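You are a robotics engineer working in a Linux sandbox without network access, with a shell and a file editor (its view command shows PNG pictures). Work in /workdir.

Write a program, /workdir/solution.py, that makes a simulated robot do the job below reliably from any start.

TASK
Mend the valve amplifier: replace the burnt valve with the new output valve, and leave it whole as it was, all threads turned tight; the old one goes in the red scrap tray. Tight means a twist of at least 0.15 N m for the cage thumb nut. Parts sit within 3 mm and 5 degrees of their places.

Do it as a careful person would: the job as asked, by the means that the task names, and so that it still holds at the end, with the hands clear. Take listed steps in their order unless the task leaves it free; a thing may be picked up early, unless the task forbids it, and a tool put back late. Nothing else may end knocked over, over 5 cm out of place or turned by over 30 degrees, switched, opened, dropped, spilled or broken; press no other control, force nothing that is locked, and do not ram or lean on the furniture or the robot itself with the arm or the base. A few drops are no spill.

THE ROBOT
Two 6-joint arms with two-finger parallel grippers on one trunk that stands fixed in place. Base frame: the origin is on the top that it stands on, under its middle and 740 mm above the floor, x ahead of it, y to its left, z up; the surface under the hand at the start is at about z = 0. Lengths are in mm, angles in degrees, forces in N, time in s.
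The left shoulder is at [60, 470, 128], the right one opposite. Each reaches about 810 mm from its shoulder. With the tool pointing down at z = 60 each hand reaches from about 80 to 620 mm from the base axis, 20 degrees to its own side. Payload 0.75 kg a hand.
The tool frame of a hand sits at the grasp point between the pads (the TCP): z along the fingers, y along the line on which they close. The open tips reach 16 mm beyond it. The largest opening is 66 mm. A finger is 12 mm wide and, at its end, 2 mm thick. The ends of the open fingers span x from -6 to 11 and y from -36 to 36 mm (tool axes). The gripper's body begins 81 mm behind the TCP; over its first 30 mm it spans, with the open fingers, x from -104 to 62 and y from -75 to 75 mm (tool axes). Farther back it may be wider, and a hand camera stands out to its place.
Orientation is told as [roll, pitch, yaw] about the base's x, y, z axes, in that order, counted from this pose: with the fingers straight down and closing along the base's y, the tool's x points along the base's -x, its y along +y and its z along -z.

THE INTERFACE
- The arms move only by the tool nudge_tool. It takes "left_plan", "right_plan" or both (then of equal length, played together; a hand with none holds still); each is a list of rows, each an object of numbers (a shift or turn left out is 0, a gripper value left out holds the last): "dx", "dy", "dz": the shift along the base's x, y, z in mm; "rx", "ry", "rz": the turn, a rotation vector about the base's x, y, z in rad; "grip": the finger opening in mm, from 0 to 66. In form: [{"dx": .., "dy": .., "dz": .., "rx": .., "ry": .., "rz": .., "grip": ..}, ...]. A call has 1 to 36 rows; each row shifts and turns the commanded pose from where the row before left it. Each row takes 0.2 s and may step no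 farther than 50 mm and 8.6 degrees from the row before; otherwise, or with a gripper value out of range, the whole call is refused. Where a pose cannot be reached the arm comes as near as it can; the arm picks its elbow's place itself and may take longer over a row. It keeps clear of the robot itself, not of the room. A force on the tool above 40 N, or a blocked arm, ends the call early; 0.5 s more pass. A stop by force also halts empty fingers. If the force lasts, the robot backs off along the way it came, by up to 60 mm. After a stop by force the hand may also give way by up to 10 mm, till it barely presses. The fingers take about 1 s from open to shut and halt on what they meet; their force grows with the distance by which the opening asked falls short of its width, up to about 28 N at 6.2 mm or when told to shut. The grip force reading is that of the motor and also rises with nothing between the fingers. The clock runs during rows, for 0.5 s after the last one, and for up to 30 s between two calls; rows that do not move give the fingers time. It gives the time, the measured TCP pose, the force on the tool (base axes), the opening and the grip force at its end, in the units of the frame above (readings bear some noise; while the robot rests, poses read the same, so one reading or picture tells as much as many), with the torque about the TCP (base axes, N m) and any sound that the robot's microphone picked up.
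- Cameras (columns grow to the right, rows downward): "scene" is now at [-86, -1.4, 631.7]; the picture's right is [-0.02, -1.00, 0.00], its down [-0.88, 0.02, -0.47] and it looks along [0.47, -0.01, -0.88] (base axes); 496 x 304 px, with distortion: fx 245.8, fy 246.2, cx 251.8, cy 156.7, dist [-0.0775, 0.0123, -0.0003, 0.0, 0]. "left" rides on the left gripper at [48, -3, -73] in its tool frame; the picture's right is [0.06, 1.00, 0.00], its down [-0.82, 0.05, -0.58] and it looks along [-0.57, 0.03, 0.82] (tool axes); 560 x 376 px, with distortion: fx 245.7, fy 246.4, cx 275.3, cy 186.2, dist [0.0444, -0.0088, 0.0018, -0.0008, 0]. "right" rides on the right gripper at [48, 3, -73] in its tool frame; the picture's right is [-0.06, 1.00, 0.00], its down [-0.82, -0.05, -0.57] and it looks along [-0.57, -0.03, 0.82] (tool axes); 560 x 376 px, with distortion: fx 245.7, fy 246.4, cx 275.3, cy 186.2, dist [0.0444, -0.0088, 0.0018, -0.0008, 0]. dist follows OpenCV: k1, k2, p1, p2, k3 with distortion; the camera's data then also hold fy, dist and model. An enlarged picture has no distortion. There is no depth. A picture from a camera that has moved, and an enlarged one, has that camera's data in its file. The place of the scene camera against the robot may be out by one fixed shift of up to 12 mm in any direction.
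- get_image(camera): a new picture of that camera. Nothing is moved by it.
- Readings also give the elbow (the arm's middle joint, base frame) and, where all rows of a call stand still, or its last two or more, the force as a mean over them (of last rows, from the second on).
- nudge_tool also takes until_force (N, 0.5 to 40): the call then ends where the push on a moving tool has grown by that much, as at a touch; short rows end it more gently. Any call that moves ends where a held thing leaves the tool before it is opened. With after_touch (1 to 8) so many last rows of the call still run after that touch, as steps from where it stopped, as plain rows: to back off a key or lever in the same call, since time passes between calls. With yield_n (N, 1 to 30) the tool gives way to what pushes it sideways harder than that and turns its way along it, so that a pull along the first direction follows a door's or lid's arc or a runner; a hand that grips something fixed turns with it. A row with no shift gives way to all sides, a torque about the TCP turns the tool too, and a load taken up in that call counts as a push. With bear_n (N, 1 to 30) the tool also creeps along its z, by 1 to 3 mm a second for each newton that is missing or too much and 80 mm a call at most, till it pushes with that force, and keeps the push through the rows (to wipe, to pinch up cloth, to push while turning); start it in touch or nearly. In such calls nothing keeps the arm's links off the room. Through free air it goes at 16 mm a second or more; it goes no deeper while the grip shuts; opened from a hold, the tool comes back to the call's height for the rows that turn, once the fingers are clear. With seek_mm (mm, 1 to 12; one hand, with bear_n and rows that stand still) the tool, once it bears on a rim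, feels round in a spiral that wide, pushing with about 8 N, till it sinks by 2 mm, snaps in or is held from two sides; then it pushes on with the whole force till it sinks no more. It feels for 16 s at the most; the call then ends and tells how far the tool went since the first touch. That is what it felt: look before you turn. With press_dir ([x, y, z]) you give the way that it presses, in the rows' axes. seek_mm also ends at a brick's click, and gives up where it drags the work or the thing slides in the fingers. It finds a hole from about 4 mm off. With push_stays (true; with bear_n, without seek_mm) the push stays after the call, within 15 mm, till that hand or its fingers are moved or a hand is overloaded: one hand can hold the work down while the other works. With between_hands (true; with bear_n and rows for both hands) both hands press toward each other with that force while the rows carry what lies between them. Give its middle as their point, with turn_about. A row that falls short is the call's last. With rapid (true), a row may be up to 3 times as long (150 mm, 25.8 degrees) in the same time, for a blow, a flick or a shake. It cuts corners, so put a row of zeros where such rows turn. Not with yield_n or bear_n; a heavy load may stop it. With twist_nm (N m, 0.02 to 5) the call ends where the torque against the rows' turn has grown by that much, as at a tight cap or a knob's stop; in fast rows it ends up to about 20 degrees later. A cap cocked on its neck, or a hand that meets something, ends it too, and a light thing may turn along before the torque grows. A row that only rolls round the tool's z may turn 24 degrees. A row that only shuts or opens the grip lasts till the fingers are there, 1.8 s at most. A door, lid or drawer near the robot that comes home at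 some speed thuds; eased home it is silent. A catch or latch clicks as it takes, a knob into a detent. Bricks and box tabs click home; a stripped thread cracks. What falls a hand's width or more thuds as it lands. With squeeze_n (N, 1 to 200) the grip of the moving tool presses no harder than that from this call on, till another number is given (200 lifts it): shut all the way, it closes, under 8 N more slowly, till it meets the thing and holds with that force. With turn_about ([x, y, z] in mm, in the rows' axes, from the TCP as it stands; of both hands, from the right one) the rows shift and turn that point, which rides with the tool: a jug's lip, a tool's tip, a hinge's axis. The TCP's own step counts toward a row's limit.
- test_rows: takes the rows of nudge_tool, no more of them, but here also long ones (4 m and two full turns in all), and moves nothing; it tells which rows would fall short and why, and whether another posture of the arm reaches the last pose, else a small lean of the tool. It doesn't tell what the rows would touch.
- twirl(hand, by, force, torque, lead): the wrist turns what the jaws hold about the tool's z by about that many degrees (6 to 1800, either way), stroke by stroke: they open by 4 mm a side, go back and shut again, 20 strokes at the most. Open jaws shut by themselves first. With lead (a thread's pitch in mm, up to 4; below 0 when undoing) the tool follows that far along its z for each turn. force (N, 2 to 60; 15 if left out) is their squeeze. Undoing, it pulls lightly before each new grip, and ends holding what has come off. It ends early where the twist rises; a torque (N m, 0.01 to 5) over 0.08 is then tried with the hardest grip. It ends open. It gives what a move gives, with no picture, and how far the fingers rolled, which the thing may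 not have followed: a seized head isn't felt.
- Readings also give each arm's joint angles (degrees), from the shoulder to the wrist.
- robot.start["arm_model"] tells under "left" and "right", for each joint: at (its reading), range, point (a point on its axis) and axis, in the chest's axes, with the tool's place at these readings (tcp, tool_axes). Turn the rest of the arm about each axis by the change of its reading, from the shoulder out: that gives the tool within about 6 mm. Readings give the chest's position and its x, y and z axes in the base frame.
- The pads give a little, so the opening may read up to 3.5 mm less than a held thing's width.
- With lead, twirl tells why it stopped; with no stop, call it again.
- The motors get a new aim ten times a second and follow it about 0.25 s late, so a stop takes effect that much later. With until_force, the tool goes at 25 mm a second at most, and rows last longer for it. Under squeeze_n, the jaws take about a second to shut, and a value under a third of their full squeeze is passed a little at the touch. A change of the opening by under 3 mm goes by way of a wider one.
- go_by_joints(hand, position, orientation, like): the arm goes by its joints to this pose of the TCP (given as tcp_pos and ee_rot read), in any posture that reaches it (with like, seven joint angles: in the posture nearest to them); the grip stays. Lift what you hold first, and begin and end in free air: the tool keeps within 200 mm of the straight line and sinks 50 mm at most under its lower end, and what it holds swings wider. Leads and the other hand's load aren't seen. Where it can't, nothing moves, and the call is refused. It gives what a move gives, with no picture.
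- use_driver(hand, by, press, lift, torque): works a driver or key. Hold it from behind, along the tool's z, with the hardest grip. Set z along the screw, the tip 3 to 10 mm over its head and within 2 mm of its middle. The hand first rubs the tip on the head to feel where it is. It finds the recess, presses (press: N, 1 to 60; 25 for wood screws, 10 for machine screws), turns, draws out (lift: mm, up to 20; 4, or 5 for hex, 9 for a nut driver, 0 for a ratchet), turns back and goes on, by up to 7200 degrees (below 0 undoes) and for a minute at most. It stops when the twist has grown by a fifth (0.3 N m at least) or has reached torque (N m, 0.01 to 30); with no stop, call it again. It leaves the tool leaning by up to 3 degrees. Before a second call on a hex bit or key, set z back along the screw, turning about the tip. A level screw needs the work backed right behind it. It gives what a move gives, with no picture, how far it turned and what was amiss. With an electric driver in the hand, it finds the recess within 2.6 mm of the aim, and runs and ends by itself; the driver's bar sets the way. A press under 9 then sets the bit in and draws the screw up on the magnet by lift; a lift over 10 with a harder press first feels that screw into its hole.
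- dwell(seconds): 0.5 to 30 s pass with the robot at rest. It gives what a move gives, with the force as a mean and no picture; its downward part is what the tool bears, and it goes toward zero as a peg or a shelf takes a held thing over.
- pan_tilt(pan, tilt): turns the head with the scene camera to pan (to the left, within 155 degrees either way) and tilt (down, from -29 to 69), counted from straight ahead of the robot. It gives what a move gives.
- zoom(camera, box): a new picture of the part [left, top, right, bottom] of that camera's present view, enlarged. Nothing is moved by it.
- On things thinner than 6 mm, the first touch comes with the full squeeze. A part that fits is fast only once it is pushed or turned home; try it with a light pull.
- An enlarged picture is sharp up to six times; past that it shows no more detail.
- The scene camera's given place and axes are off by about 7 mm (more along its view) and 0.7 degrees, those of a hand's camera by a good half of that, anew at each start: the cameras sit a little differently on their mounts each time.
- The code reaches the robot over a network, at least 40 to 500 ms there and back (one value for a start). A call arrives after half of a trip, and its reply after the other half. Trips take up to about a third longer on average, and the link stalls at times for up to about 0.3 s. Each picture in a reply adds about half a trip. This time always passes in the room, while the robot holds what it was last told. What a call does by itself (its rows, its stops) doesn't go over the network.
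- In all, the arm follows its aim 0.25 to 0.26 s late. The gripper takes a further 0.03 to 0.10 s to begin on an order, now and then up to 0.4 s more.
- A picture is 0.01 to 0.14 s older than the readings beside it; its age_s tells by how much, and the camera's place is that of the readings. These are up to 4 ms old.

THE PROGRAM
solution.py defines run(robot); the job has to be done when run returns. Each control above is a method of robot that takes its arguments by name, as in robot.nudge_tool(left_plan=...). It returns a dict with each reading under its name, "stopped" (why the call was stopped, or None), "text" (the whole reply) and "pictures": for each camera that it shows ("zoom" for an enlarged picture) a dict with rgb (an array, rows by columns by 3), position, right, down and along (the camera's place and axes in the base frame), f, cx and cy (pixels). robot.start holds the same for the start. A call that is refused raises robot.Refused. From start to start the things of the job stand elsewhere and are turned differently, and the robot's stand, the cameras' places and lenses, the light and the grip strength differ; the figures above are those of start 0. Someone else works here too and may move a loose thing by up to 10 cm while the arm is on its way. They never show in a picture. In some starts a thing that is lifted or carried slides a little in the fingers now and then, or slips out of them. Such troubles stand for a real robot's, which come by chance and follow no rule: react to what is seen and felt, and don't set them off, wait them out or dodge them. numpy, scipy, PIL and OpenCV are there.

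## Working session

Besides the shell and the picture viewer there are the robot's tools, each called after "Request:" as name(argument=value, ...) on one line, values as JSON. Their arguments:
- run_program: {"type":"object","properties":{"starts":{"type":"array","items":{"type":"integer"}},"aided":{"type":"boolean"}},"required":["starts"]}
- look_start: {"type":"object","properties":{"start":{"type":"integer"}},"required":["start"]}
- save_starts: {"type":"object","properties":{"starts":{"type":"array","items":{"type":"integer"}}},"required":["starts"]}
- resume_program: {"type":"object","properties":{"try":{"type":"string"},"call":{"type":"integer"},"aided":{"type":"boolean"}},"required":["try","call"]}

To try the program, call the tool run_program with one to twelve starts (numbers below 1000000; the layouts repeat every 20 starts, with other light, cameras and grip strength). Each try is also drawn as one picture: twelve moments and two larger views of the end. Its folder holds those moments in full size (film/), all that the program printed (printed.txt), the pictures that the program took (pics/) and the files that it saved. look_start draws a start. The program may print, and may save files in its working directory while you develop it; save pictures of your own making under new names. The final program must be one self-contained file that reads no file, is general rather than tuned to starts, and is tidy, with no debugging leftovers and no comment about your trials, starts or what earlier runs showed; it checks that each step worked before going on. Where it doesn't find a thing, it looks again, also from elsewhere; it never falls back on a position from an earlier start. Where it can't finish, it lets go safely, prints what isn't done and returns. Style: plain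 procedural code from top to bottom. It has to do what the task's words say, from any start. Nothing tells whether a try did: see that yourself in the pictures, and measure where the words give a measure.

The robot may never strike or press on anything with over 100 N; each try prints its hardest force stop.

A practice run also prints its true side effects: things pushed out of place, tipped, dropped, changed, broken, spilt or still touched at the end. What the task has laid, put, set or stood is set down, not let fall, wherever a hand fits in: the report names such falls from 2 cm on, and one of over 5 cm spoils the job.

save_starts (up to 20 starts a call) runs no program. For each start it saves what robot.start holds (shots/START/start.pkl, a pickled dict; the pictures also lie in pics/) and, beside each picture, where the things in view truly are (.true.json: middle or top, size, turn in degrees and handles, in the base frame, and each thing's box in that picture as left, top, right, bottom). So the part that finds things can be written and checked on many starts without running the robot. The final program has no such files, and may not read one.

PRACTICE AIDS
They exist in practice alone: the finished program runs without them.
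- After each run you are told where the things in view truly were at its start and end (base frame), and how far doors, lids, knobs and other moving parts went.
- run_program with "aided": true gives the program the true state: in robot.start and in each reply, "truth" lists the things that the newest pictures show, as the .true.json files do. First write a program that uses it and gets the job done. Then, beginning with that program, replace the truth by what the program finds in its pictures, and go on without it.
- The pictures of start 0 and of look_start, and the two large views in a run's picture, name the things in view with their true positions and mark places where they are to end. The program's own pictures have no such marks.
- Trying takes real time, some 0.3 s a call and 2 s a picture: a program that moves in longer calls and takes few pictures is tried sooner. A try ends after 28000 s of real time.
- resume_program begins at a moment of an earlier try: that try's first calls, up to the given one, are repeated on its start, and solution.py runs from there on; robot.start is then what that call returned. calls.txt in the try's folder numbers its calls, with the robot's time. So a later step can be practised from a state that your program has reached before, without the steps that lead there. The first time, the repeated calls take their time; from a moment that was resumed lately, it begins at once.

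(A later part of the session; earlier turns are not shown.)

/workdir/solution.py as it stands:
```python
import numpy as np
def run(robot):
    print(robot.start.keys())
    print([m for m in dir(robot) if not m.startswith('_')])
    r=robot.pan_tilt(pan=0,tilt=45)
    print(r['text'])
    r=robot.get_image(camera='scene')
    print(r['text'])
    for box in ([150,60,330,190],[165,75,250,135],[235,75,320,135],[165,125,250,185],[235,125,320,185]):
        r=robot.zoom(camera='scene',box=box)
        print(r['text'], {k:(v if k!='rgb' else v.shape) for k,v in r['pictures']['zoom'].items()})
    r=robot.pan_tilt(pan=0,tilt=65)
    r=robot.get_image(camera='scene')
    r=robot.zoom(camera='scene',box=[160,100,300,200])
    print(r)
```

View /workdir/runs/003_start16/film.png

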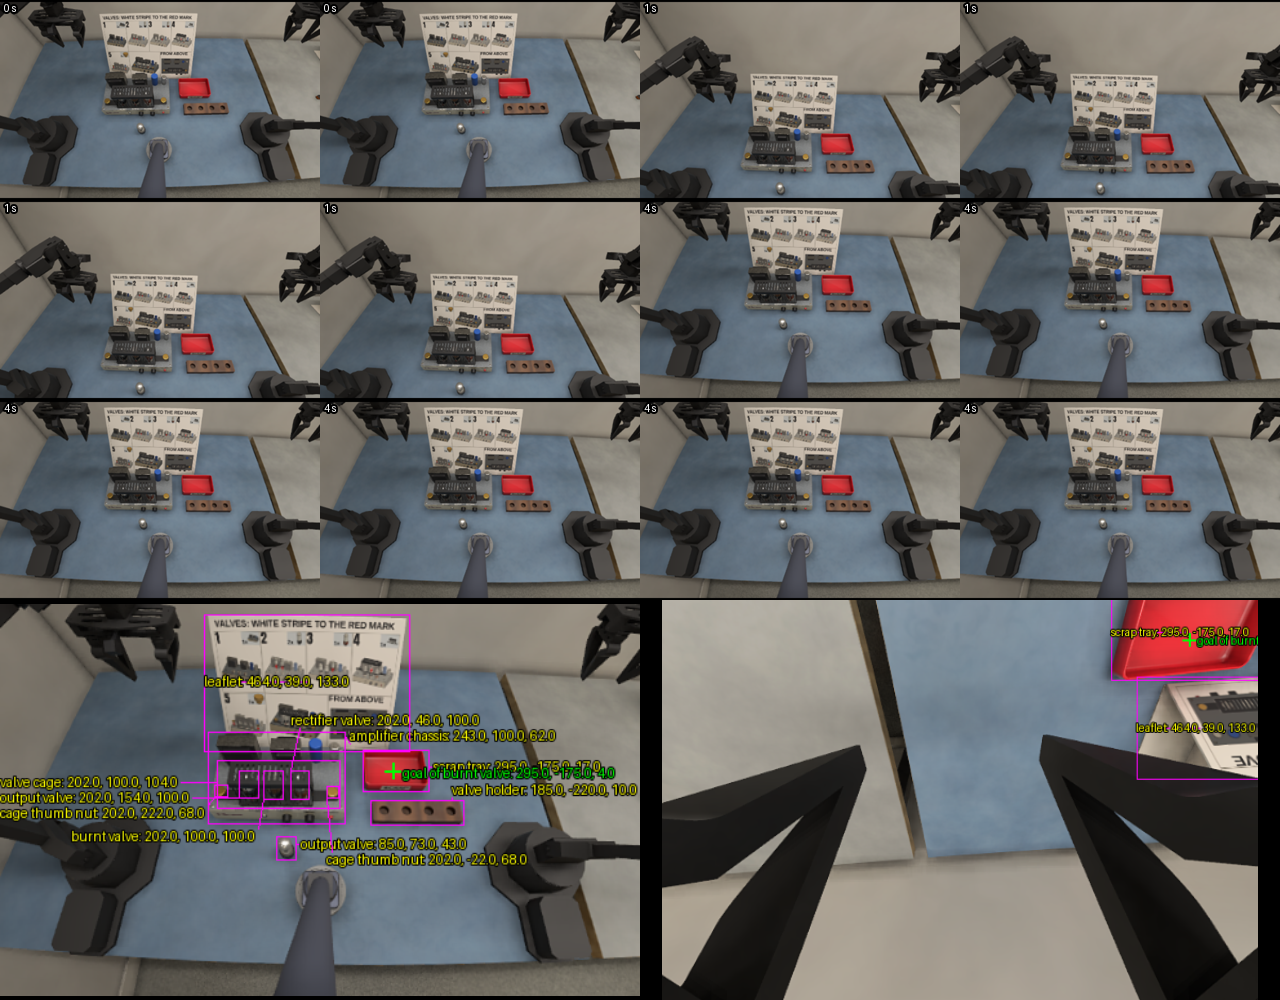

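```bash
cd /workdir; cat > mont.py <<'EOF'
import sys, cv2, numpy as np, os
def mont(files,out,cols=2,scale=1.0,label=True):
    ims=[]
    for f in files:
        im=cv2.imread(f) if isinstance(f,str) else f
        if scale!=1: im=cv2.resize(im,None,fx=scale,fy=scale,interpolation=cv2.INTER_CUBIC if scale>1 else cv2.INTER_AREA)
        if label and isinstance(f,str): cv2.putText(im,os.path.basename(f)[:-4],(3,14),0,0.5,(0,255,255),1)
        ims.append(im)
    h=max(i.shape[0] for i in ims); w=max(i.shape[1] for i in ims)
    rows=(len(ims)+cols-1)//cols
    M=np.zeros((rows*h,cols*w,3),np.uint8)
    for k,im in enumerate(ims):
        M[k//cols*h:k//cols*h+im.shape[0],k%cols*w:k%cols*w+im.shape[1]]=im
    cv2.imwrite(out,M)
if __name__=='__main__':
    mont(sys.argv[4:],sys.argv[1],int(sys.argv[2]),float(sys.argv[3]))
EOF
python3 mont.py pics/m.png 2 1.5 runs/003_start16/pics/0{03,04,05,06,07,10}_zoom.png
```

```text
(no output)
```

View /workdir/pics/m.png

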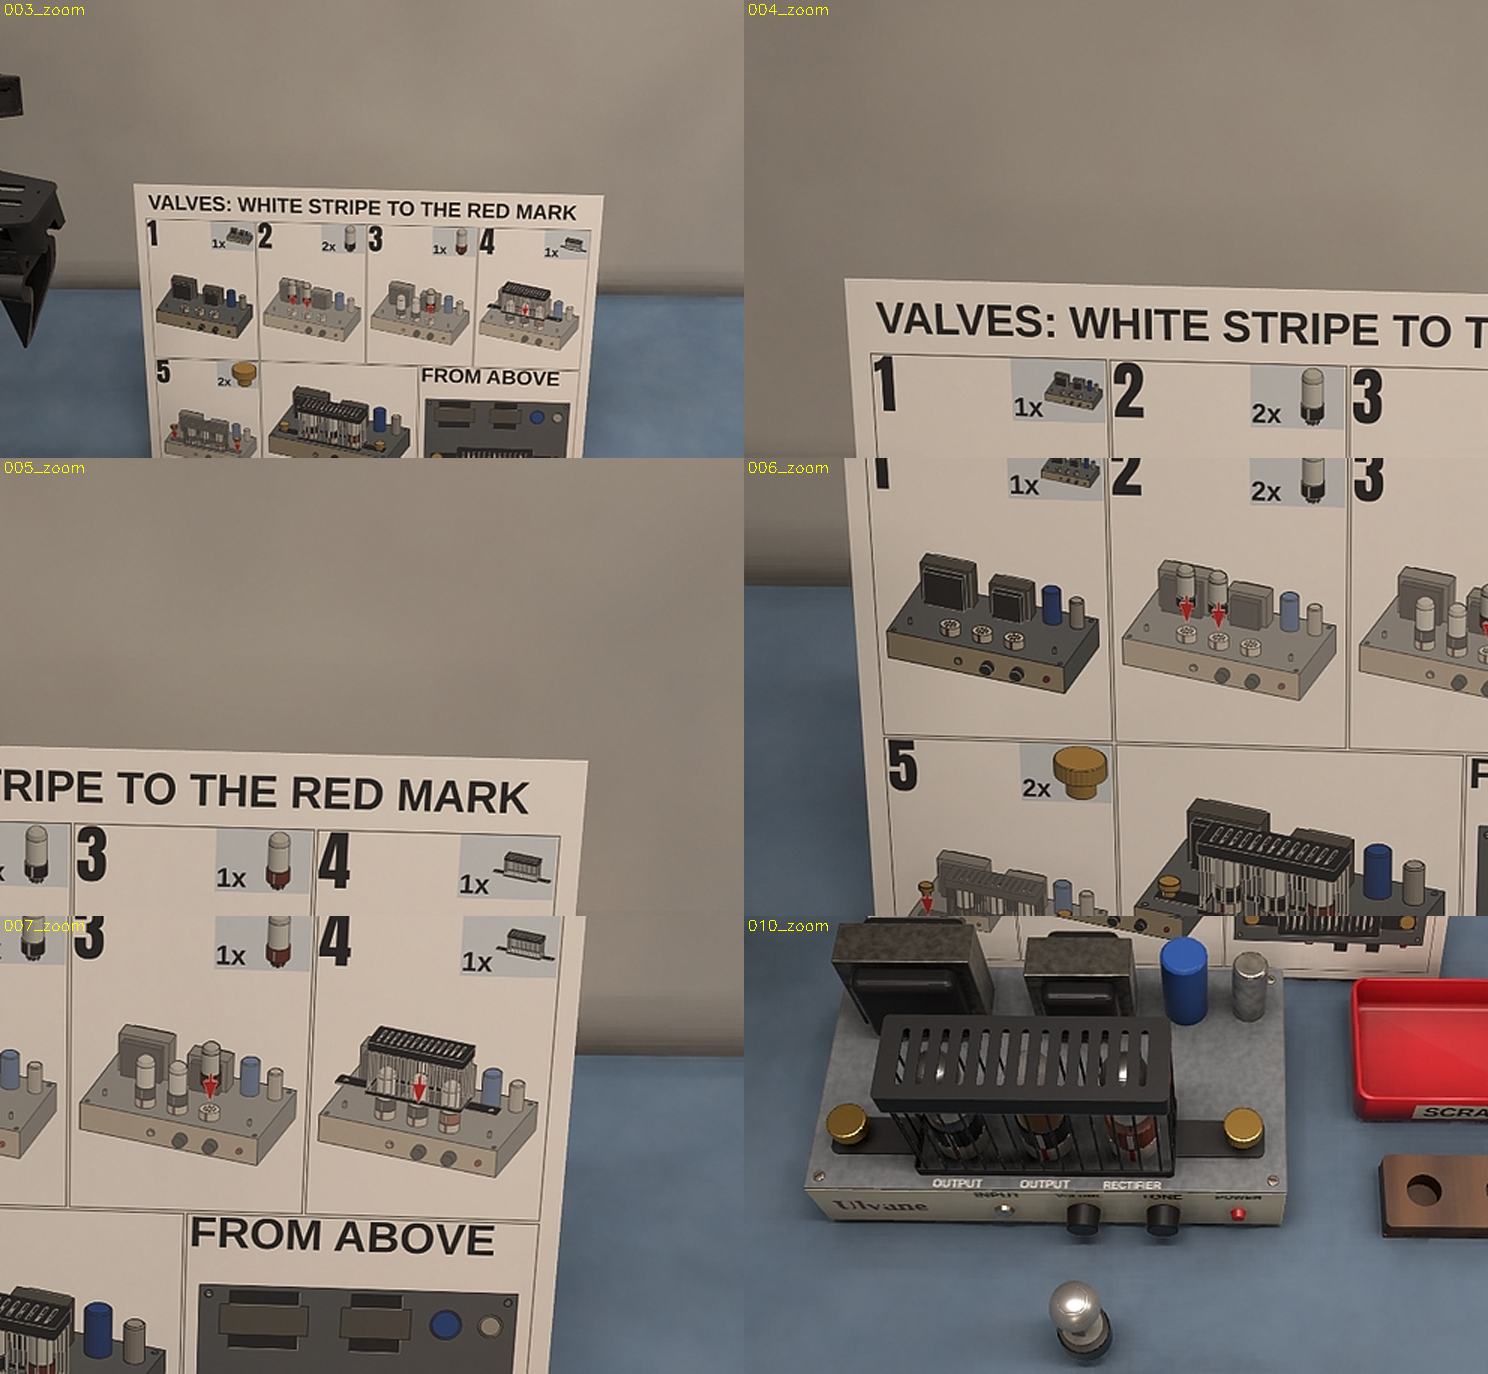

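```bash
cd /workdir; mkdir -p dev; cat > dev/lib0.py <<'EOF'
import numpy as np, pickle
from scipy.spatial.transform import Rotation as Rot
np.set_printoptions(precision=2,suppress=True,linewidth=200)
R0=np.diag([-1.,1.,-1.])
def Rm(rpy): return Rot.from_euler('xyz',rpy,degrees=True).as_matrix()@R0
def rpy(R): return Rot.from_matrix(R@R0).as_euler('xyz',degrees=True)
S={}
LOG=[]
def note(r,tag=''):
    if 'left_tcp_pos' in r: S['r']=r
    LOG.append((tag,{k:v for k,v in r.items()}))
    return r
def pose(h): r=S['r']; return np.array(r[h+'_tcp_pos'],float),Rm(r[h+'_ee_rot'])
def show(h,tag=''):
    r=S['r']
    print(tag,'t',r['time'],h,'p',r[h+'_tcp_pos'],'rot',r[h+'_ee_rot'],'F',r[h+'_force'],'T',r[h+'_ft_torque'],'gap',r[h+'_finger_gap'],'gf',r[h+'_grip_force'],'q',r[h+'_joint angles'],'STOP' if r['stopped'] else '',r['stopped'] or '')
def extra(r):
    return ' / '.join(l for l in r['text'].split('\n') if not l.startswith(('left_','right_','chest','head pan','time:')))
def rows(d,rv=(0,0,0),step=30,ang=7,n=None,grip=None):
    d=np.array(d,float); rv=np.array(rv,float)
    n=n or int(max(1,np.ceil(np.linalg.norm(d)/step),np.ceil(np.degrees(np.linalg.norm(rv))/ang)))
    row=dict(zip(('dx','dy','dz','rx','ry','rz'),[float(v) for v in np.r_[d,rv]/n]))
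    if grip is not None: row['grip']=float(grip)
    return [dict(row) for _ in range(n)]
def nudge(h,plan,**k):
    r=note(S['robot'].nudge_tool(**{h+'_plan':plan},**k),'nudge'); 
    e=extra(r)
    if e: print('   >>',e)
    return r
def goto(h,p,rot,step=30,grip=None,**k):
    p0,Ra=pose(h)
    R=Rm(rot) if np.ndim(rot)==1 else rot
    rv=Rot.from_matrix(R@Ra.T).as_rotvec()
    return nudge(h,rows(np.array(p)-p0,rv,step=step,grip=grip),**k)
def truth(name):
    for t,r in LOG[::-1]:
        if 'truth' in r:
            a=[x for x in r['truth'] if x['name']==name]
            if a: return a
def begin(robot):
    S['robot']=robot; note(robot.start,'start')
def img(c): return note(S['robot'].get_image(camera=c),'img')
def zoom(c,box): return note(S['robot'].zoom(camera=c,box=[float(b) for b in box]),'zoom')
def save():
    pickle.dump(LOG,open('log.pkl','wb'))
EOF
cat > dev/e1.py <<'EOF'
def run(robot):
    begin(robot)
    h='left'
    show(h)
    r=nudge(h,rows([0,0,0],n=1)); show(h,'zero'); print(r.keys(), r['pictures'].keys() if 'pictures' in r else None)
    r=nudge(h,rows([0,0,0],n=1)); show(h,'zero')
    for i in range(3):
        r=nudge(h,rows([0,0,-1],n=1)); show(h,'dz-1')
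    for i in range(6):
        r=nudge(h,rows([1,0,0],n=1)); show(h,'dx+1')
    for i in range(6):
        r=nudge(h,rows([-1,0,0],n=1)); show(h,'dx-1')
    for p,rot in [([252,172,200],[0,0,0]),([252,172,130],[0,0,0]),([252,50,220],[0,0,0]),([160,50,180],[0,-20,0]),([252,-72,200],[0,0,0])]:
        if p[2]>150: goto(h,[*pose(h)[0][:2],230],[0,0,0])
        goto(h,p,rot); show(h,str(p))
        img(h)
        zoom(h,[180,30,370,160])
    img('scene')
    zoom('scene',[150,20,330,180])
    save()
EOF
cat dev/lib0.py dev/e1.py > solution.py
```

```text
(no output)
```

Request:
run_program(starts=[0], aided=true)

```text
start 0: the program ran to its end; ended at 41 s after 38 calls; force stops 0; side effects: none; picture: runs/004_start0/film.png
truly, at the start (base frame, mm): valve cage middle [252.0, 50.0, 104.0], turned -90.0 degrees; output valve middle [252.0, 104.0, 100.0], turned -90.0 degrees; output valve middle [135.0, -181.0, 43.0], turned 143.0 degrees; rectifier valve middle [252.0, -4.0, 100.0], turned -90.0 degrees; cage thumb nut middle [252.0, 172.0, 68.0], turned -90.0 degrees; cage thumb nut middle [252.0, -72.0, 68.0], turned -90.0 degrees; burnt valve middle [252.0, 50.0, 100.0], turned -90.0 degrees; red scrap tray top [345.0, -225.0, 4.0], turned -90.0 degrees; amplifier chassis middle [293.0, 50.0, 62.0], turned -90.0 degrees; scrap tray middle [345.0, -225.0, 17.0], turned -90.0 degrees; valve holder middle [235.0, -270.0, 10.0], turned 0.0 degrees; leaflet middle [595.0, 81.0, 133.0], turned -95.0 degrees
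truly, at the end (base frame, mm): valve cage middle [252.0, 50.0, 104.0], turned -90.0 degrees; output valve middle [252.0, 104.0, 100.0], turned -90.0 degrees; output valve middle [135.0, -181.0, 43.0], turned 143.0 degrees; rectifier valve middle [252.0, -4.0, 100.0], turned -90.0 degrees; cage thumb nut middle [252.0, 172.0, 68.0], turned -90.0 degrees; cage thumb nut middle [252.0, -72.0, 68.0], turned -90.0 degrees; burnt valve middle [252.0, 50.0, 100.0], turned -90.0 degrees; red scrap tray top [345.0, -225.0, 4.0], turned -90.0 degrees; amplifier chassis middle [293.0, 50.0, 62.0], turned -90.0 degrees; scrap tray middle [345.0, -225.0, 17.0], turned -90.0 degrees; valve holder middle [235.0, -270.0, 10.0], turned 0.0 degrees; leaflet middle [595.0, 81.0, 133.0], turned -95.0 degrees
t p [274.7, 101.1, 297.9] rot [1.1, 0.8, -0.2] F [-2.2, 4.9, -4.0] T [-0.05, -0.06, -0.03] gap 65.6 gf 0.1 q [59.7, 18.1, 0.0, 51.9, 0.2, 111.4, 59.5]  
   >> left joints allow a turn about the tool's z of: [230.0, -110.0]
dx-1 t 16.5 left p [274.9, 100.8, 297.8] rot [1.0, 0.7, -0.2] F [2.1, -2.0, 2.1] T [0.1, 0.03, -0.11] gap 65.6 gf 0.1 q [59.7, 18.1, 0.0, 51.9, 0.2, 111.3, 59.5]  
   >> left joints allow a turn about the tool's z of: [230.0, -110.0]
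dx-1 t 17.6 left p [275.1, 100.5, 296.7] rot [1.1, 0.8, -0.2] F [4.6, -6.1, 5.1] T [0.1, 0.02, -0.04] gap 65.6 gf 0.0 q [59.7, 18.1, 0.0, 52.1, 0.2, 111.1, 59.6]  
   >> left joints allow a turn about the tool's z of: [230.0, -110.0]
dx-1 t 18.7 left p [274.9, 100.5, 296.6] rot [1.1, 0.8, -0.1] F [4.5, -6.3, 4.5] T [0.0, -0.03, -0.07] gap 65.6 gf 0.1 q [59.8, 18.1, 0.0, 52.2, 0.2, 111.1, 59.7]  
   >> left joints allow a turn about the tool's z of: [230.0, -110.0]
   >> left joints allow a turn about the tool's z of: [230.0, -110.0]
[252, 172, 200] t 21.9 left p [248.4, 170.8, 204.3] rot [-0.5, -0.2, -0.1] F [3.4, -6.8, 2.7] T [0.06, 0.03, 0.08] gap 65.6 gf 0.1 q [57.8, -1.3, 0.0, 96.1, 0.1, 84.6, 57.6]  
   >> left joints allow a turn about the tool's z of: [230.0, -110.0]
[252, 172, 130] t 24.8 left p [249.9, 173.4, 145.6] rot [-1.8, -0.8, -0.6] F [-2.8, 4.5, 18.6] T [-0.62, 0.24, -0.19] gap 64.7 gf 0.2 q [57.2, -0.4, 0.0, 106.6, 0.3, 72.0, 56.5]  
   >> left joints allow a turn about the tool's z of: [230.0, -110.0]
   >> left joints allow a turn about the tool's z of: [240.0, -110.0]
[252, 50, 220] t 29.3 left p [253.1, 51.0, 223.0] rot [0.1, -0.4, 0.5] F [-3.6, 9.6, -4.5] T [-0.08, -0.01, -0.1] gap 66.0 gf 0.1 q [65.4, 21.0, 0.0, 62.0, -0.4, 96.9, 65.9]  
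   >> left joints allow a turn about the tool's z of: [240.0, -110.0]
   >> left joints allow a turn about the tool's z of: [260.0, -80.0]
[160, 50, 180] t 33.4 left p [159.1, 48.5, 177.0] rot [0.9, -19.5, -1.4] F [0.8, -9.7, 1.3] T [0.08, 0.04, -0.03] gap 66.0 gf 0.1 q [85.6, 13.4, 0.0, 84.5, -19.7, 81.6, 87.1]  
   >> left joints allow a turn about the tool's z of: [250.0, -90.0]
   >> left hand out of reach, approached as far as the arm can: row 5 (row 5: the arm is stretched; short by 17.0 mm and 0.0 degrees) / left joints allow a turn about the tool's z of: [240.0, -100.0]
[252, -72, 200] t 38.1 left p [224.8, -41.3, 207.4] rot [0.0, 0.0, 0.5] F [-2.5, 5.9, -0.4] T [-0.04, -0.08, 0.05] gap 66.0 gf 0.1 q [72.1, 49.3, 0.0, 15.3, 0.1, 115.4, 72.6]
```

```bash
cd /workdir; grep -v '>>' runs/004_start0/printed.txt | head -22; ls runs/004_start0 runs/004_start0/pics; python3 mont.py pics/m.png 3 1 $(ls runs/004_start0/pics/*.png | tail -12)
```

```text
 t 0.0 left p [271.4, 100.3, 299.6] rot [1.0, 0.7, -0.2] F [-0.2, 0.3, 0.1] T [-0.02, -0.07, 0.02] gap 65.6 gf 0.1 q [60.2, 17.9, 0.0, 51.8, 0.1, 111.6, 60.0]  
zero t 0.9 left p [271.2, 100.5, 299.7] rot [1.1, 0.7, -0.1] F [-1.3, 3.3, -2.7] T [-0.07, -0.1, -0.02] gap 65.6 gf 0.2 q [60.2, 17.9, 0.0, 51.8, 0.1, 111.6, 60.0]  
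dict_keys(['stopped', 'text', 'time', 'left_tcp_pos', 'left_ee_rot', 'left_force', 'left_mean force', 'left_ft_torque', 'left_finger_gap', 'left_grip_force', 'left_joint angles', 'left_elbow', 'right_tcp_pos', 'right_ee_rot', 'right_force', 'right_mean force', 'right_ft_torque', 'right_finger_gap', 'right_grip_force', 'right_joint angles', 'right_elbow', "left joints allow a turn about the tool's z of", 'chest position', 'chest axes', 'head pan, tilt', 'truth', 'pictures']) dict_keys([])
zero t 2.1 left p [271.3, 100.5, 299.7] rot [1.1, 0.7, -0.1] F [-1.2, 3.1, -3.4] T [-0.05, -0.09, 0.03] gap 65.6 gf 0.0 q [60.2, 17.9, 0.0, 51.7, 0.1, 111.6, 60.0]  
dz-1 t 3.2 left p [271.4, 100.3, 299.7] rot [1.0, 0.7, -0.1] F [2.7, -3.5, 4.5] T [0.09, 0.03, -0.01] gap 65.6 gf 0.1 q [60.2, 17.9, 0.0, 51.7, 0.1, 111.6, 60.0]  
dz-1 t 4.3 left p [271.3, 100.4, 299.6] rot [1.0, 0.7, -0.1] F [1.9, -3.4, 3.4] T [0.13, 0.04, 0.02] gap 65.6 gf 0.0 q [60.2, 17.9, 0.0, 51.8, 0.1, 111.6, 60.0]  
dz-1 t 5.4 left p [271.8, 99.6, 298.8] rot [1.0, 0.7, -0.1] F [2.7, -4.8, 5.1] T [0.13, 0.03, -0.02] gap 65.6 gf 0.1 q [60.2, 17.9, 0.0, 52.0, 0.1, 111.3, 60.0]  
dx+1 t 6.5 left p [271.9, 99.4, 298.7] rot [0.9, 0.6, -0.1] F [1.0, -3.6, 2.8] T [0.1, 0.06, 0.04] gap 65.6 gf 0.1 q [60.2, 17.9, 0.0, 52.0, 0.1, 111.2, 60.0]  
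dx+1 t 7.7 left p [272.0, 99.4, 298.6] rot [0.9, 0.6, -0.1] F [1.3, -1.9, 2.7] T [-0.05, -0.02, 0.06] gap 65.6 gf 0.1 q [60.2, 17.9, 0.0, 52.0, 0.1, 111.2, 60.0]  
dx+1 t 8.7 left p [272.4, 100.0, 298.4] rot [1.0, 0.7, -0.2] F [-3.4, 4.4, -3.8] T [-0.09, -0.04, 0.13] gap 65.6 gf 0.1 q [60.1, 17.9, 0.0, 52.0, 0.1, 111.3, 59.9]  
dx+1 t 9.9 left p [272.4, 100.2, 298.2] rot [1.1, 0.7, -0.2] F [-5.4, 7.9, -6.7] T [-0.07, -0.02, 0.09] gap 65.6 gf 0.0 q [60.1, 18.0, 0.0, 52.0, 0.1, 111.4, 59.8]  
dx+1 t 11.0 left p [273.7, 100.8, 297.9] rot [1.1, 0.8, -0.2] F [-5.1, 8.6, -5.8] T [-0.02, -0.06, 0.06] gap 65.6 gf 0.1 q [59.9, 18.0, 0.0, 51.9, 0.1, 111.4, 59.6]  
dx+1 t 12.1 left p [274.6, 101.1, 297.8] rot [1.1, 0.8, -0.2] F [-5.0, 8.1, -6.0] T [-0.04, -0.01, 0.09] gap 65.6 gf 0.0 q [59.8, 18.1, 0.0, 51.9, 0.1, 111.4, 59.5]  
dx-1 t 13.2 left p [274.7, 101.1, 297.9] rot [1.1, 0.8, -0.2] F [-1.0, 2.0, -0.1] T [0.1, 0.0, 0.01] gap 65.6 gf 0.0 q [59.7, 18.1, 0.0, 51.9, 0.1, 111.4, 59.5]  
dx-1 t 14.3 left p [274.8, 101.0, 297.8] rot [1.1, 0.8, -0.2] F [-1.5, 3.8, -2.4] T [0.05, 0.0, 0.02] gap 65.6 gf 0.1 q [59.7, 18.1, 0.0, 51.9, 0.1, 111.4, 59.5]  
dx-1 t 15.4 left p [274.7, 101.1, 297.9] rot [1.1, 0.8, -0.2] F [-2.2, 4.9, -4.0] T [-0.05, -0.06, -0.03] gap 65.6 gf 0.1 q [59.7, 18.1, 0.0, 51.9, 0.2, 111.4, 59.5]  
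dx-1 t 16.5 left p [274.9, 100.8, 297.8] rot [1.0, 0.7, -0.2] F [2.1, -2.0, 2.1] T [0.1, 0.03, -0.11] gap 65.6 gf 0.1 q [59.7, 18.1, 0.0, 51.9, 0.2, 111.3, 59.5]  
dx-1 t 17.6 left p [275.1, 100.5, 296.7] rot [1.1, 0.8, -0.2] F [4.6, -6.1, 5.1] T [0.1, 0.02, -0.04] gap 65.6 gf 0.0 q [59.7, 18.1, 0.0, 52.1, 0.2, 111.1, 59.6]  
dx-1 t 18.7 left p [274.9, 100.5, 296.6] rot [1.1, 0.8, -0.1] F [4.5, -6.3, 4.5] T [0.0, -0.03, -0.07] gap 65.6 gf 0.1 q [59.8, 18.1, 0.0, 52.2, 0.2, 111.1, 59.7]  
[252, 172, 200] t 21.9 left p [248.4, 170.8, 204.3] rot [-0.5, -0.2, -0.1] F [3.4, -6.8, 2.7] T [0.06, 0.03, 0.08] gap 65.6 gf 0.1 q [57.8, -1.3, 0.0, 96.1, 0.1, 84.6, 57.6]  
[252, 172, 130] t 24.8 left p [249.9, 173.4, 145.6] rot [-1.8, -0.8, -0.6] F [-2.8, 4.5, 18.6] T [-0.62, 0.24, -0.19] gap 64.7 gf 0.2 q [57.2, -0.4, 0.0, 106.6, 0.3, 72.0, 56.5]  
[252, 50, 220] t 29.3 left p [253.1, 51.0, 223.0] rot [0.1, -0.4, 0.5] F [-3.6, 9.6, -4.5] T [-0.08, -0.01, -0.1] gap 66.0 gf 0.1 q [65.4, 21.0, 0.0, 62.0, -0.4, 96.9, 65.9]  
runs/004_start0:
calls.txt
film
film.png
log.pkl
pics
printed.txt
solution.py

runs/004_start0/pics:
000_left.json
000_left.png
000_right.json
000_right.png
000_scene.json
000_scene.png
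024_left.json
024_left.png
025_zoom.json
025_zoom.png
027_left.json
027_left.png
028_zoom.json
028_zoom.png
032_left.json
032_left.png
033_zoom.json
033_zoom.png
037_left.json
037_left.png
038_zoom.json
038_zoom.png
041_left.json
041_left.png
043_zoom.json
043_zoom.png
044_scene.json
044_scene.png
045_zoom.json
045_zoom.png
```

View /workdir/pics/m.png

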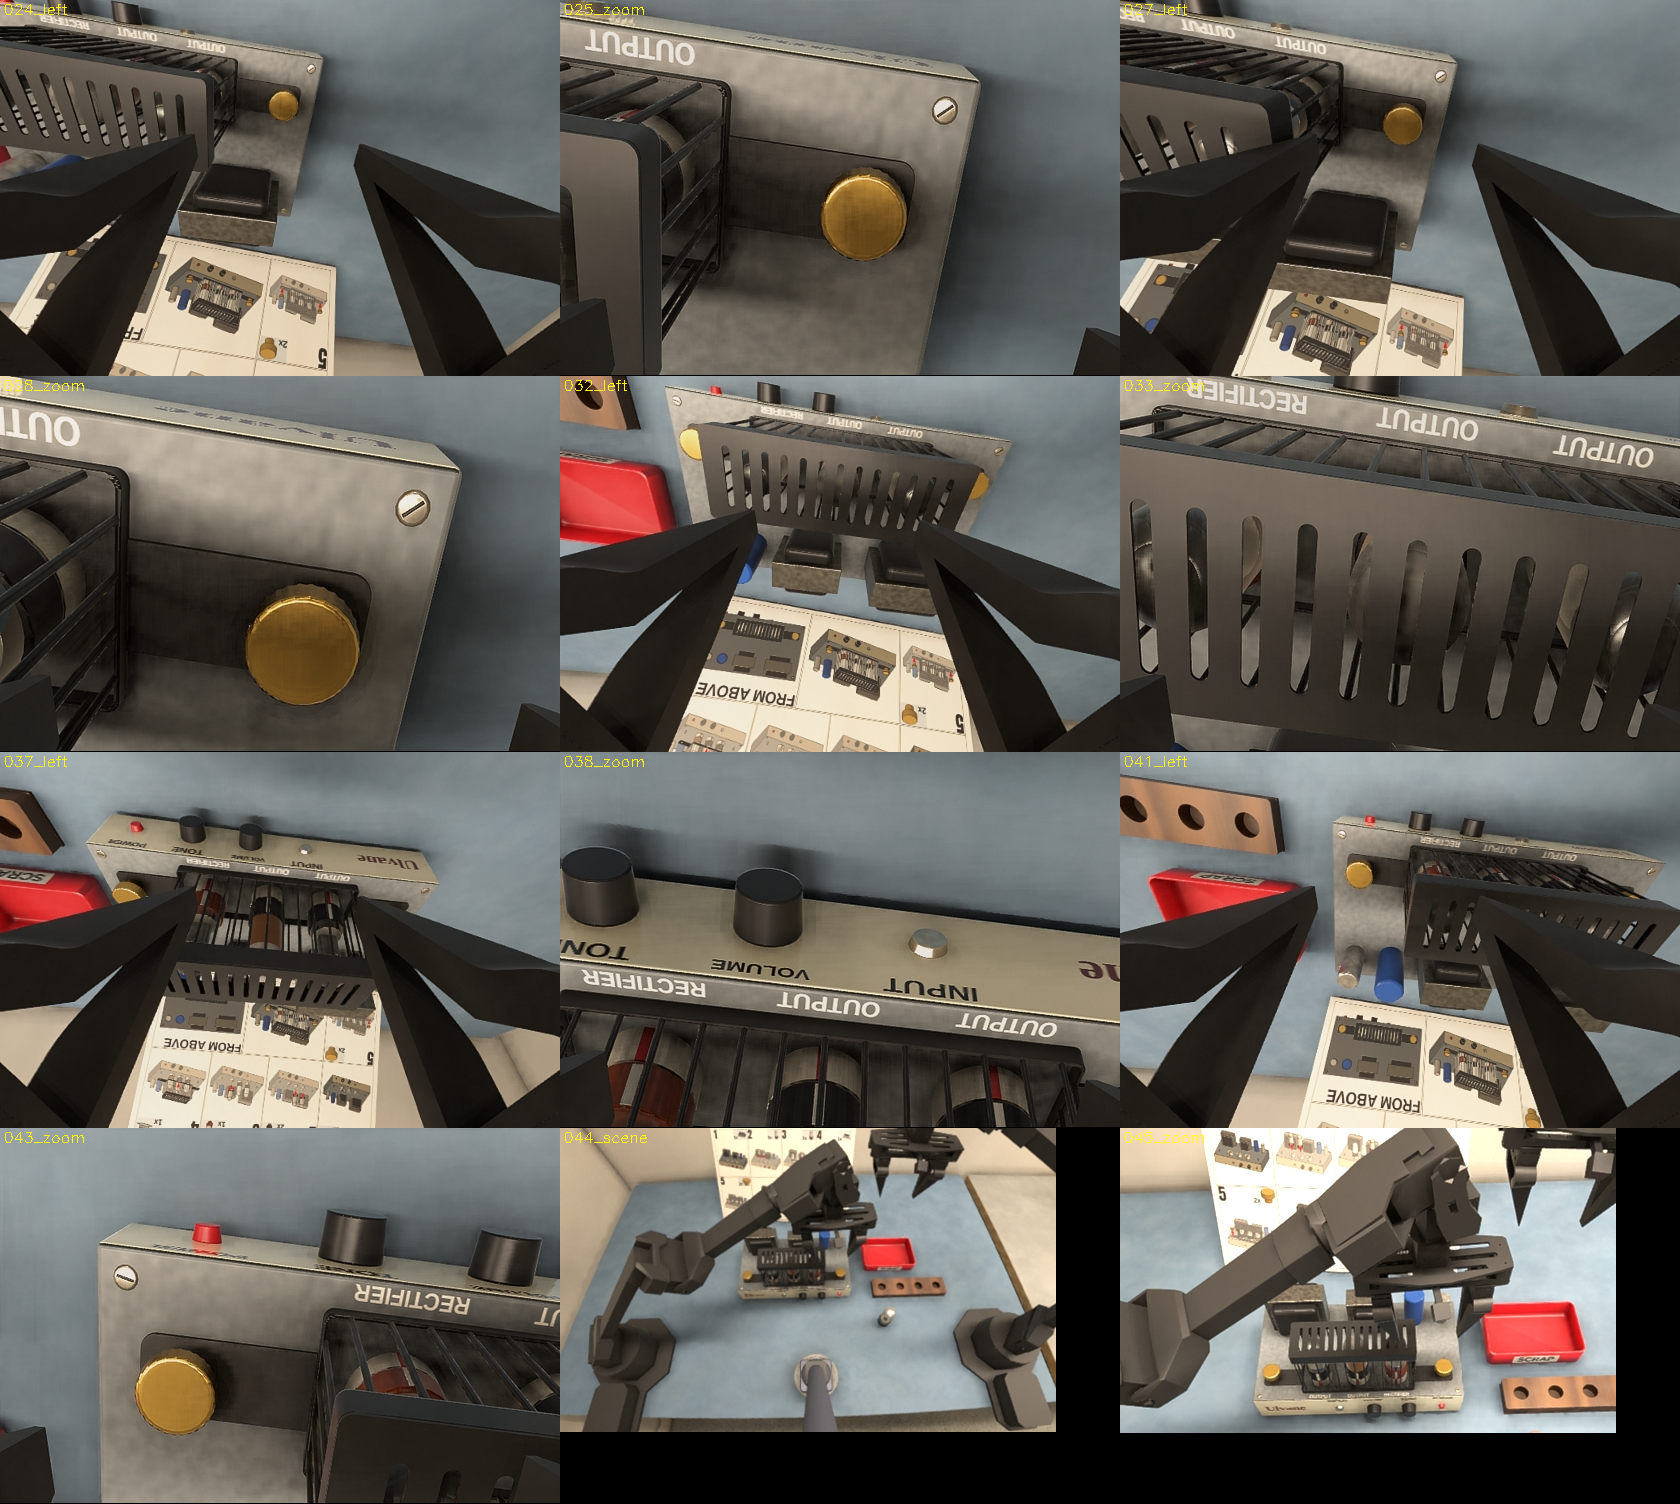

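```bash
cd /workdir; cat > dev/e2.py <<'EOF'
def extra(r):
    return ' / '.join(l for l in r['text'].split('\n') if not l.startswith(('left_','right_','chest','head pan','time:')) and 'joints allow' not in l)
def run(robot):
    begin(robot)
    c=np.array(truth('burnt valve')[0]['centre'])*[1,1,0]
    goto('left',[250,330,280],[0,0,0]); goto('right',[250,-330,280],[0,0,0])
    note(robot.pan_tilt(pan=0,tilt=62))
    r=img('scene')
    cam=r['pictures']['scene']
    d=c+[40,0,70]-cam['position']; u=cam['cx']+cam['f']*d@cam['right']/(d@cam['along']); v=cam['cy']+cam['f']*d@cam['down']/(d@cam['along'])
    zoom('scene',[u-80,v-49,u+80,v+49])
    for h,s in (('left',1),('right',-1)):
        for p,rot in [([0,150*s,230],[0,0,0]),([-20,122*s,190],[0,0,0]),([20,170*s,190],[0,0,60*s]),([0,170*s,190],[0,0,-60*s]),([-10,130*s,190],[0,0,-90*s]),([-50,100*s,190],[0,-10,0]),([-20,200*s,120],[-20*s,0,-90*s]),([-20,200*s,230],[0,0,0])]:
            goto(h,c+p,rot); show(h,str(p))
            img(h)
        if h=='left':
            goto(h,c+[-30,0,220],[0,0,0]); img(h); show(h)
            goto(h,c+[-30,0,220],[0,0,-90]); img(h); show(h)
        goto(h,[250,330*s,280],[0,0,0])
    # gripper seen by the other hand
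    goto('left',[220,130,290],[0,0,0],grip=30)
    goto('right',[220,-110,310],[55,0,0][:1]+[0,0]); 
    goto('right',[220,-110,310],Rot.from_euler('x',55,degrees=True).as_matrix()@Rm([0,0,90])); show('right'); img('right'); img('left')
    goto('left',[220,130,290],[0,0,90],grip=66); img('right'); img('scene')
    goto('left',[220,130,290],[0,0,90],grip=0); nudge('left',rows([0,0,0],n=3)); img('right'); img('left')
    save()
EOF
cat dev/lib0.py dev/e2.py > solution.py
```

```text
(no output)
```

Request:
run_program(starts=[0,8], aided=true)

```text
start 0: the program ran to its end; ended at 96 s after 55 calls; force stops 0; side effects: none; picture: runs/005_start0/film.png
truly, at the start (base frame, mm): valve cage middle [252.0, 50.0, 104.0], turned -90.0 degrees; output valve middle [252.0, 104.0, 100.0], turned -90.0 degrees; output valve middle [135.0, -181.0, 43.0], turned 143.0 degrees; rectifier valve middle [252.0, -4.0, 100.0], turned -90.0 degrees; cage thumb nut middle [252.0, 172.0, 68.0], turned -90.0 degrees; cage thumb nut middle [252.0, -72.0, 68.0], turned -90.0 degrees; burnt valve middle [252.0, 50.0, 100.0], turned -90.0 degrees; red scrap tray top [345.0, -225.0, 4.0], turned -90.0 degrees; amplifier chassis middle [293.0, 50.0, 62.0], turned -90.0 degrees; scrap tray middle [345.0, -225.0, 17.0], turned -90.0 degrees; valve holder middle [235.0, -270.0, 10.0], turned 0.0 degrees; leaflet middle [595.0, 81.0, 133.0], turned -95.0 degrees
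truly, at the end (base frame, mm): valve cage middle [252.0, 50.0, 104.0], turned -90.0 degrees; output valve middle [252.0, 104.0, 100.0], turned -90.0 degrees; output valve middle [135.0, -181.0, 43.0], turned 143.0 degrees; rectifier valve middle [252.0, -4.0, 100.0], turned -90.0 degrees; cage thumb nut middle [252.0, 172.0, 68.0], turned -90.0 degrees; cage thumb nut middle [252.0, -72.0, 68.0], turned -90.0 degrees; burnt valve middle [252.0, 50.0, 100.0], turned -90.0 degrees; red scrap tray top [345.0, -225.0, 4.0], turned -90.0 degrees; amplifier chassis middle [293.0, 50.0, 62.0], turned -90.0 degrees; valve holder middle [235.0, -270.0, 10.0], turned 0.0 degrees; scrap tray middle [345.0, -225.0, 17.0], turned -90.0 degrees; leaflet middle [595.0, 81.0, 133.0], turned -95.0 degrees
, 101.2, 0.6, 82.6, -32.7]  
[-50, 100, 190] t 26.1 left p [201.6, 149.3, 189.3] rot [2.4, -10.6, -1.2] F [-1.2, 6.9, -2.7] T [-0.07, 0.05, -0.08] gap 65.6 gf 0.0 q [72.3, -2.2, 0.0, 100.7, -10.9, 80.5, 72.9]  
[-20, 200, 120] t 30.3 left p [230.3, 247.3, 122.9] rot [-21.6, 0.3, -89.3] F [-3.2, 1.1, -0.5] T [0.0, -0.08, 0.06] gap 65.6 gf 0.0 q [42.4, -0.8, 0.0, 114.4, 14.5, 82.9, -50.8]  
[-20, 200, 230] t 34.7 left p [233.8, 250.9, 223.5] rot [1.5, 0.6, -0.6] F [1.0, 0.4, -4.6] T [-0.11, -0.04, -0.1] gap 65.6 gf 0.1 q [51.9, -14.0, 0.0, 106.0, -0.5, 89.6, 51.3]  
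 t 37.7 left p [222.9, 51.2, 220.6] rot [0.4, -0.5, 0.4] F [-2.6, 8.3, -3.4] T [-0.07, -0.03, -0.06] gap 65.6 gf 0.1 q [69.0, 18.5, 0.0, 66.4, -0.6, 95.4, 69.3]  
 t 41.9 left p [218.5, 47.8, 220.8] rot [-1.7, 0.5, -90.0] F [-3.1, 6.6, -3.6] T [0.0, -0.03, 0.06] gap 65.6 gf 0.0 q [68.8, 19.5, 0.0, 64.8, 1.4, 96.8, -21.1]  
[0, -150, 230] t 48.5 right p [252.8, -103.6, 226.7] rot [-0.3, -0.2, 0.1] F [-1.8, -7.1, -3.2] T [0.07, 0.02, 0.12] gap 65.9 gf 0.1 q [62.4, 10.8, 0.0, 76.3, -0.3, 93.0, 62.3]  
[-20, -122, 190] t 50.4 right p [234.1, -70.1, 194.9] rot [0.2, -0.2, 0.3] F [1.1, -0.6, 2.9] T [-0.12, 0.01, 0.09] gap 65.9 gf 0.1 q [66.5, 15.0, 0.0, 76.4, 0.0, 88.3, 66.2]  
[20, -170, 190] t 53.7 right p [268.4, -115.3, 182.1] rot [-0.7, -1.3, -59.4] F [3.9, 8.4, 2.7] T [-0.05, 0.07, 0.11] gap 65.9 gf 0.1 q [59.9, 11.3, 0.0, 84.3, -0.7, 85.7, 119.4]  
[0, -170, 190] t 58.9 right p [256.1, -123.7, 188.6] rot [1.3, 2.8, 58.6] F [2.0, 3.1, -0.8] T [0.07, -0.05, -0.05] gap 65.9 gf 0.0 q [59.8, 9.6, 0.0, 85.3, 1.3, 87.9, 1.1]  
[-10, -130, 190] t 61.4 right p [240.3, -84.5, 195.0] rot [0.8, -0.5, 89.7] F [-3.1, -7.9, -3.6] T [-0.1, 0.05, -0.09] gap 65.9 gf 0.1 q [64.5, 13.1, 0.0, 79.3, 0.9, 87.6, -25.3]  
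[-50, -100, 190] t 65.5 right p [203.3, -47.8, 188.5] rot [-2.0, -10.6, 1.3] F [-0.2, -8.5, -2.6] T [0.1, 0.06, 0.09] gap 65.9 gf 0.0 q [76.0, 16.4, 0.0, 76.4, -10.8, 86.5, 75.4]  
[-20, -200, 120] t 69.8 right p [228.8, -145.8, 125.9] rot [21.0, 0.1, 89.1] F [-1.2, 0.6, 3.1] T [0.01, -0.13, -0.06] gap 65.9 gf 0.0 q [53.4, 11.8, 0.0, 97.1, 16.9, 84.2, -39.4]  
[-20, -200, 230] t 74.1 right p [233.6, -152.5, 220.8] rot [-1.5, 0.6, 0.6] F [-0.8, -2.0, -3.7] T [0.07, 0.01, 0.06] gap 65.9 gf 0.1 q [61.4, 1.5, 0.0, 89.6, -0.1, 90.5, 60.7]  
 t 85.3 right p [218.2, -109.0, 304.2] rot [2.6, -53.6, 88.7] F [-3.9, -5.0, -3.8] T [0.0, 0.14, -0.03] gap 65.9 gf 0.1 q [50.7, -19.0, 0.0, 110.6, 42.6, 51.6, -55.3]

start 8: the program ran to its end; ended at 89 s after 55 calls; force stops 0; side effects: none; picture: runs/005_start8/film.png
truly, at the start (base frame, mm): valve cage middle [202.0, 50.0, 104.0], turned -90.0 degrees; output valve middle [202.0, 104.0, 100.0], turned -90.0 degrees; output valve middle [5.0, -183.0, 43.0], turned 43.0 degrees; rectifier valve middle [202.0, -4.0, 100.0], turned -90.0 degrees; cage thumb nut middle [202.0, 172.0, 68.0], turned -90.0 degrees; cage thumb nut middle [202.0, -72.0, 68.0], turned -90.0 degrees; burnt valve middle [202.0, 50.0, 100.0], turned -90.0 degrees; red scrap tray top [295.0, -225.0, 4.0], turned -90.0 degrees; amplifier chassis middle [243.0, 50.0, 62.0], turned -90.0 degrees; scrap tray middle [295.0, -225.0, 17.0], turned -90.0 degrees; valve holder middle [185.0, -270.0, 10.0], turned 0.0 degrees; leaflet middle [514.0, -5.0, 133.0], turned -84.0 degrees
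truly, at the end (base frame, mm): valve cage middle [202.0, 50.0, 104.0], turned -90.0 degrees; output valve middle [202.0, 104.0, 100.0], turned -90.0 degrees; output valve middle [5.0, -183.0, 43.0], turned 43.0 degrees; rectifier valve middle [202.0, -4.0, 100.0], turned -90.0 degrees; cage thumb nut middle [202.0, 172.0, 68.0], turned -90.0 degrees; cage thumb nut middle [202.0, -72.0, 68.0], turned -90.0 degrees; burnt valve middle [202.0, 50.0, 100.0], turned -90.0 degrees; red scrap tray top [295.0, -225.0, 4.0], turned -90.0 degrees; amplifier chassis middle [243.0, 50.0, 62.0], turned -90.0 degrees; scrap tray middle [295.0, -225.0, 17.0], turned -90.0 degrees; valve holder middle [185.0, -270.0, 10.0], turned 0.0 degrees; leaflet middle [514.0, -5.0, 133.0], turned -84.0 degrees
6.2, 0.5, 82.0, -24.8]  
[-50, 100, 190] t 24.4 left p [153.4, 149.5, 188.9] rot [2.1, -10.7, -1.1] F [-0.2, 6.9, -2.8] T [-0.05, 0.09, -0.07] gap 65.8 gf 0.1 q [80.3, -4.5, 0.0, 103.5, -11.0, 81.3, 81.0]  
[-20, 200, 120] t 28.4 left p [180.7, 245.0, 126.8] rot [-21.3, 0.0, -89.0] F [-0.1, -2.0, 3.1] T [0.01, -0.16, 0.07] gap 65.8 gf 0.1 q [49.2, -7.3, 0.0, 121.0, 16.4, 80.8, -44.6]  
[-20, 200, 230] t 32.2 left p [181.1, 253.4, 222.3] rot [1.3, 0.5, -0.7] F [-0.6, 2.4, -4.3] T [-0.07, 0.0, -0.05] gap 65.8 gf 0.0 q [60.9, -20.1, 0.0, 111.6, -0.1, 89.8, 60.2]  
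 t 35.0 left p [175.8, 51.8, 220.2] rot [0.1, -0.1, 0.2] F [-2.1, 9.8, -4.6] T [-0.07, 0.05, -0.1] gap 65.8 gf 0.1 q [74.6, 14.9, 0.0, 71.8, -0.1, 93.3, 74.8]  
 t 38.7 left p [170.0, 48.7, 220.0] rot [-1.9, 0.9, -89.5] F [-2.4, 10.1, -4.8] T [-0.06, -0.09, 0.13] gap 65.8 gf 0.0 q [74.7, 16.2, 0.0, 69.9, 1.5, 95.3, -14.8]  
[0, -150, 230] t 45.2 right p [203.0, -102.9, 228.3] rot [-0.3, -0.3, 0.5] F [-2.4, -7.0, -4.0] T [0.08, 0.02, 0.14] gap 66.0 gf 0.1 q [68.9, 6.8, 0.0, 81.4, -0.3, 91.9, 68.3]  
[-20, -122, 190] t 46.8 right p [182.3, -71.1, 195.4] rot [0.4, -0.6, -0.2] F [0.0, -0.7, 2.7] T [-0.07, 0.04, 0.09] gap 66.0 gf 0.0 q [73.2, 11.0, 0.0, 82.1, -0.4, 86.3, 73.3]  
[20, -170, 190] t 49.8 right p [220.4, -115.9, 182.3] rot [-0.9, -1.2, -59.3] F [2.4, 8.0, 2.0] T [-0.09, -0.01, 0.12] gap 66.0 gf 0.1 q [65.8, 7.0, 0.0, 90.0, -0.4, 84.4, 125.1]  
[0, -170, 190] t 54.6 right p [205.2, -122.5, 188.5] rot [1.1, 2.9, 58.4] F [1.4, 3.5, -1.7] T [-0.12, -0.01, -0.08] gap 66.0 gf 0.1 q [66.5, 5.5, 0.0, 90.8, 1.6, 86.5, 8.0]  
[-10, -130, 190] t 56.9 right p [191.2, -82.1, 192.8] rot [1.1, -0.5, 89.9] F [-3.1, -7.1, -2.6] T [-0.08, 0.06, -0.08] gap 66.0 gf 0.2 q [70.8, 9.8, 0.0, 84.2, 1.2, 85.9, -19.3]  
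[-50, -100, 190] t 60.8 right p [153.1, -49.1, 191.0] rot [-2.3, -10.8, 1.4] F [-0.9, -7.7, -1.7] T [-0.03, 0.09, 0.1] gap 66.0 gf 0.0 q [82.6, 14.4, 0.0, 78.8, -11.0, 87.6, 81.9]  
[-20, -200, 120] t 65.0 right p [181.3, -148.1, 125.5] rot [21.3, 0.2, 89.0] F [-1.6, 0.7, 1.7] T [0.05, -0.06, -0.14] gap 66.0 gf 0.1 q [58.9, 6.9, 0.0, 104.1, 18.5, 80.8, -35.0]  
[-20, -200, 230] t 68.8 right p [183.4, -151.0, 223.7] rot [-1.1, 0.5, 0.6] F [0.0, -3.4, -3.6] T [0.08, 0.06, 0.13] gap 66.0 gf 0.1 q [68.8, -2.5, 0.0, 93.8, 0.1, 89.9, 68.2]  
 t 79.5 right p [218.8, -107.3, 305.6] rot [2.0, -53.9, 89.4] F [-2.6, -2.8, -2.3] T [-0.09, 0.06, 0.0] gap 66.0 gf 0.0 q [50.8, -18.8, 0.0, 110.3, 42.8, 51.3, -55.9]
```

```bash
cd /workdir; ls runs/005_start0/pics/*.png | xargs -n1 basename | tr '\n' ' '; python3 mont.py pics/m.png 3 1 $(ls runs/005_start0/pics/*.png | sed -n '5,16p');  python3 mont.py pics/m2.png 3 1 $(ls runs/005_start0/pics/*.png | tail -6)
```

```text
000_left.png 000_right.png 000_scene.png 005_scene.png 006_zoom.png 008_left.png 010_left.png 013_left.png 016_left.png 018_left.png 021_left.png 023_left.png 026_left.png 028_left.png 031_left.png 035_right.png 037_right.png 040_right.png 043_right.png 045_right.png 048_right.png 050_right.png 053_right.png 060_right.png 061_left.png 063_right.png 065_scene.png 068_right.png 069_left.png 
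```

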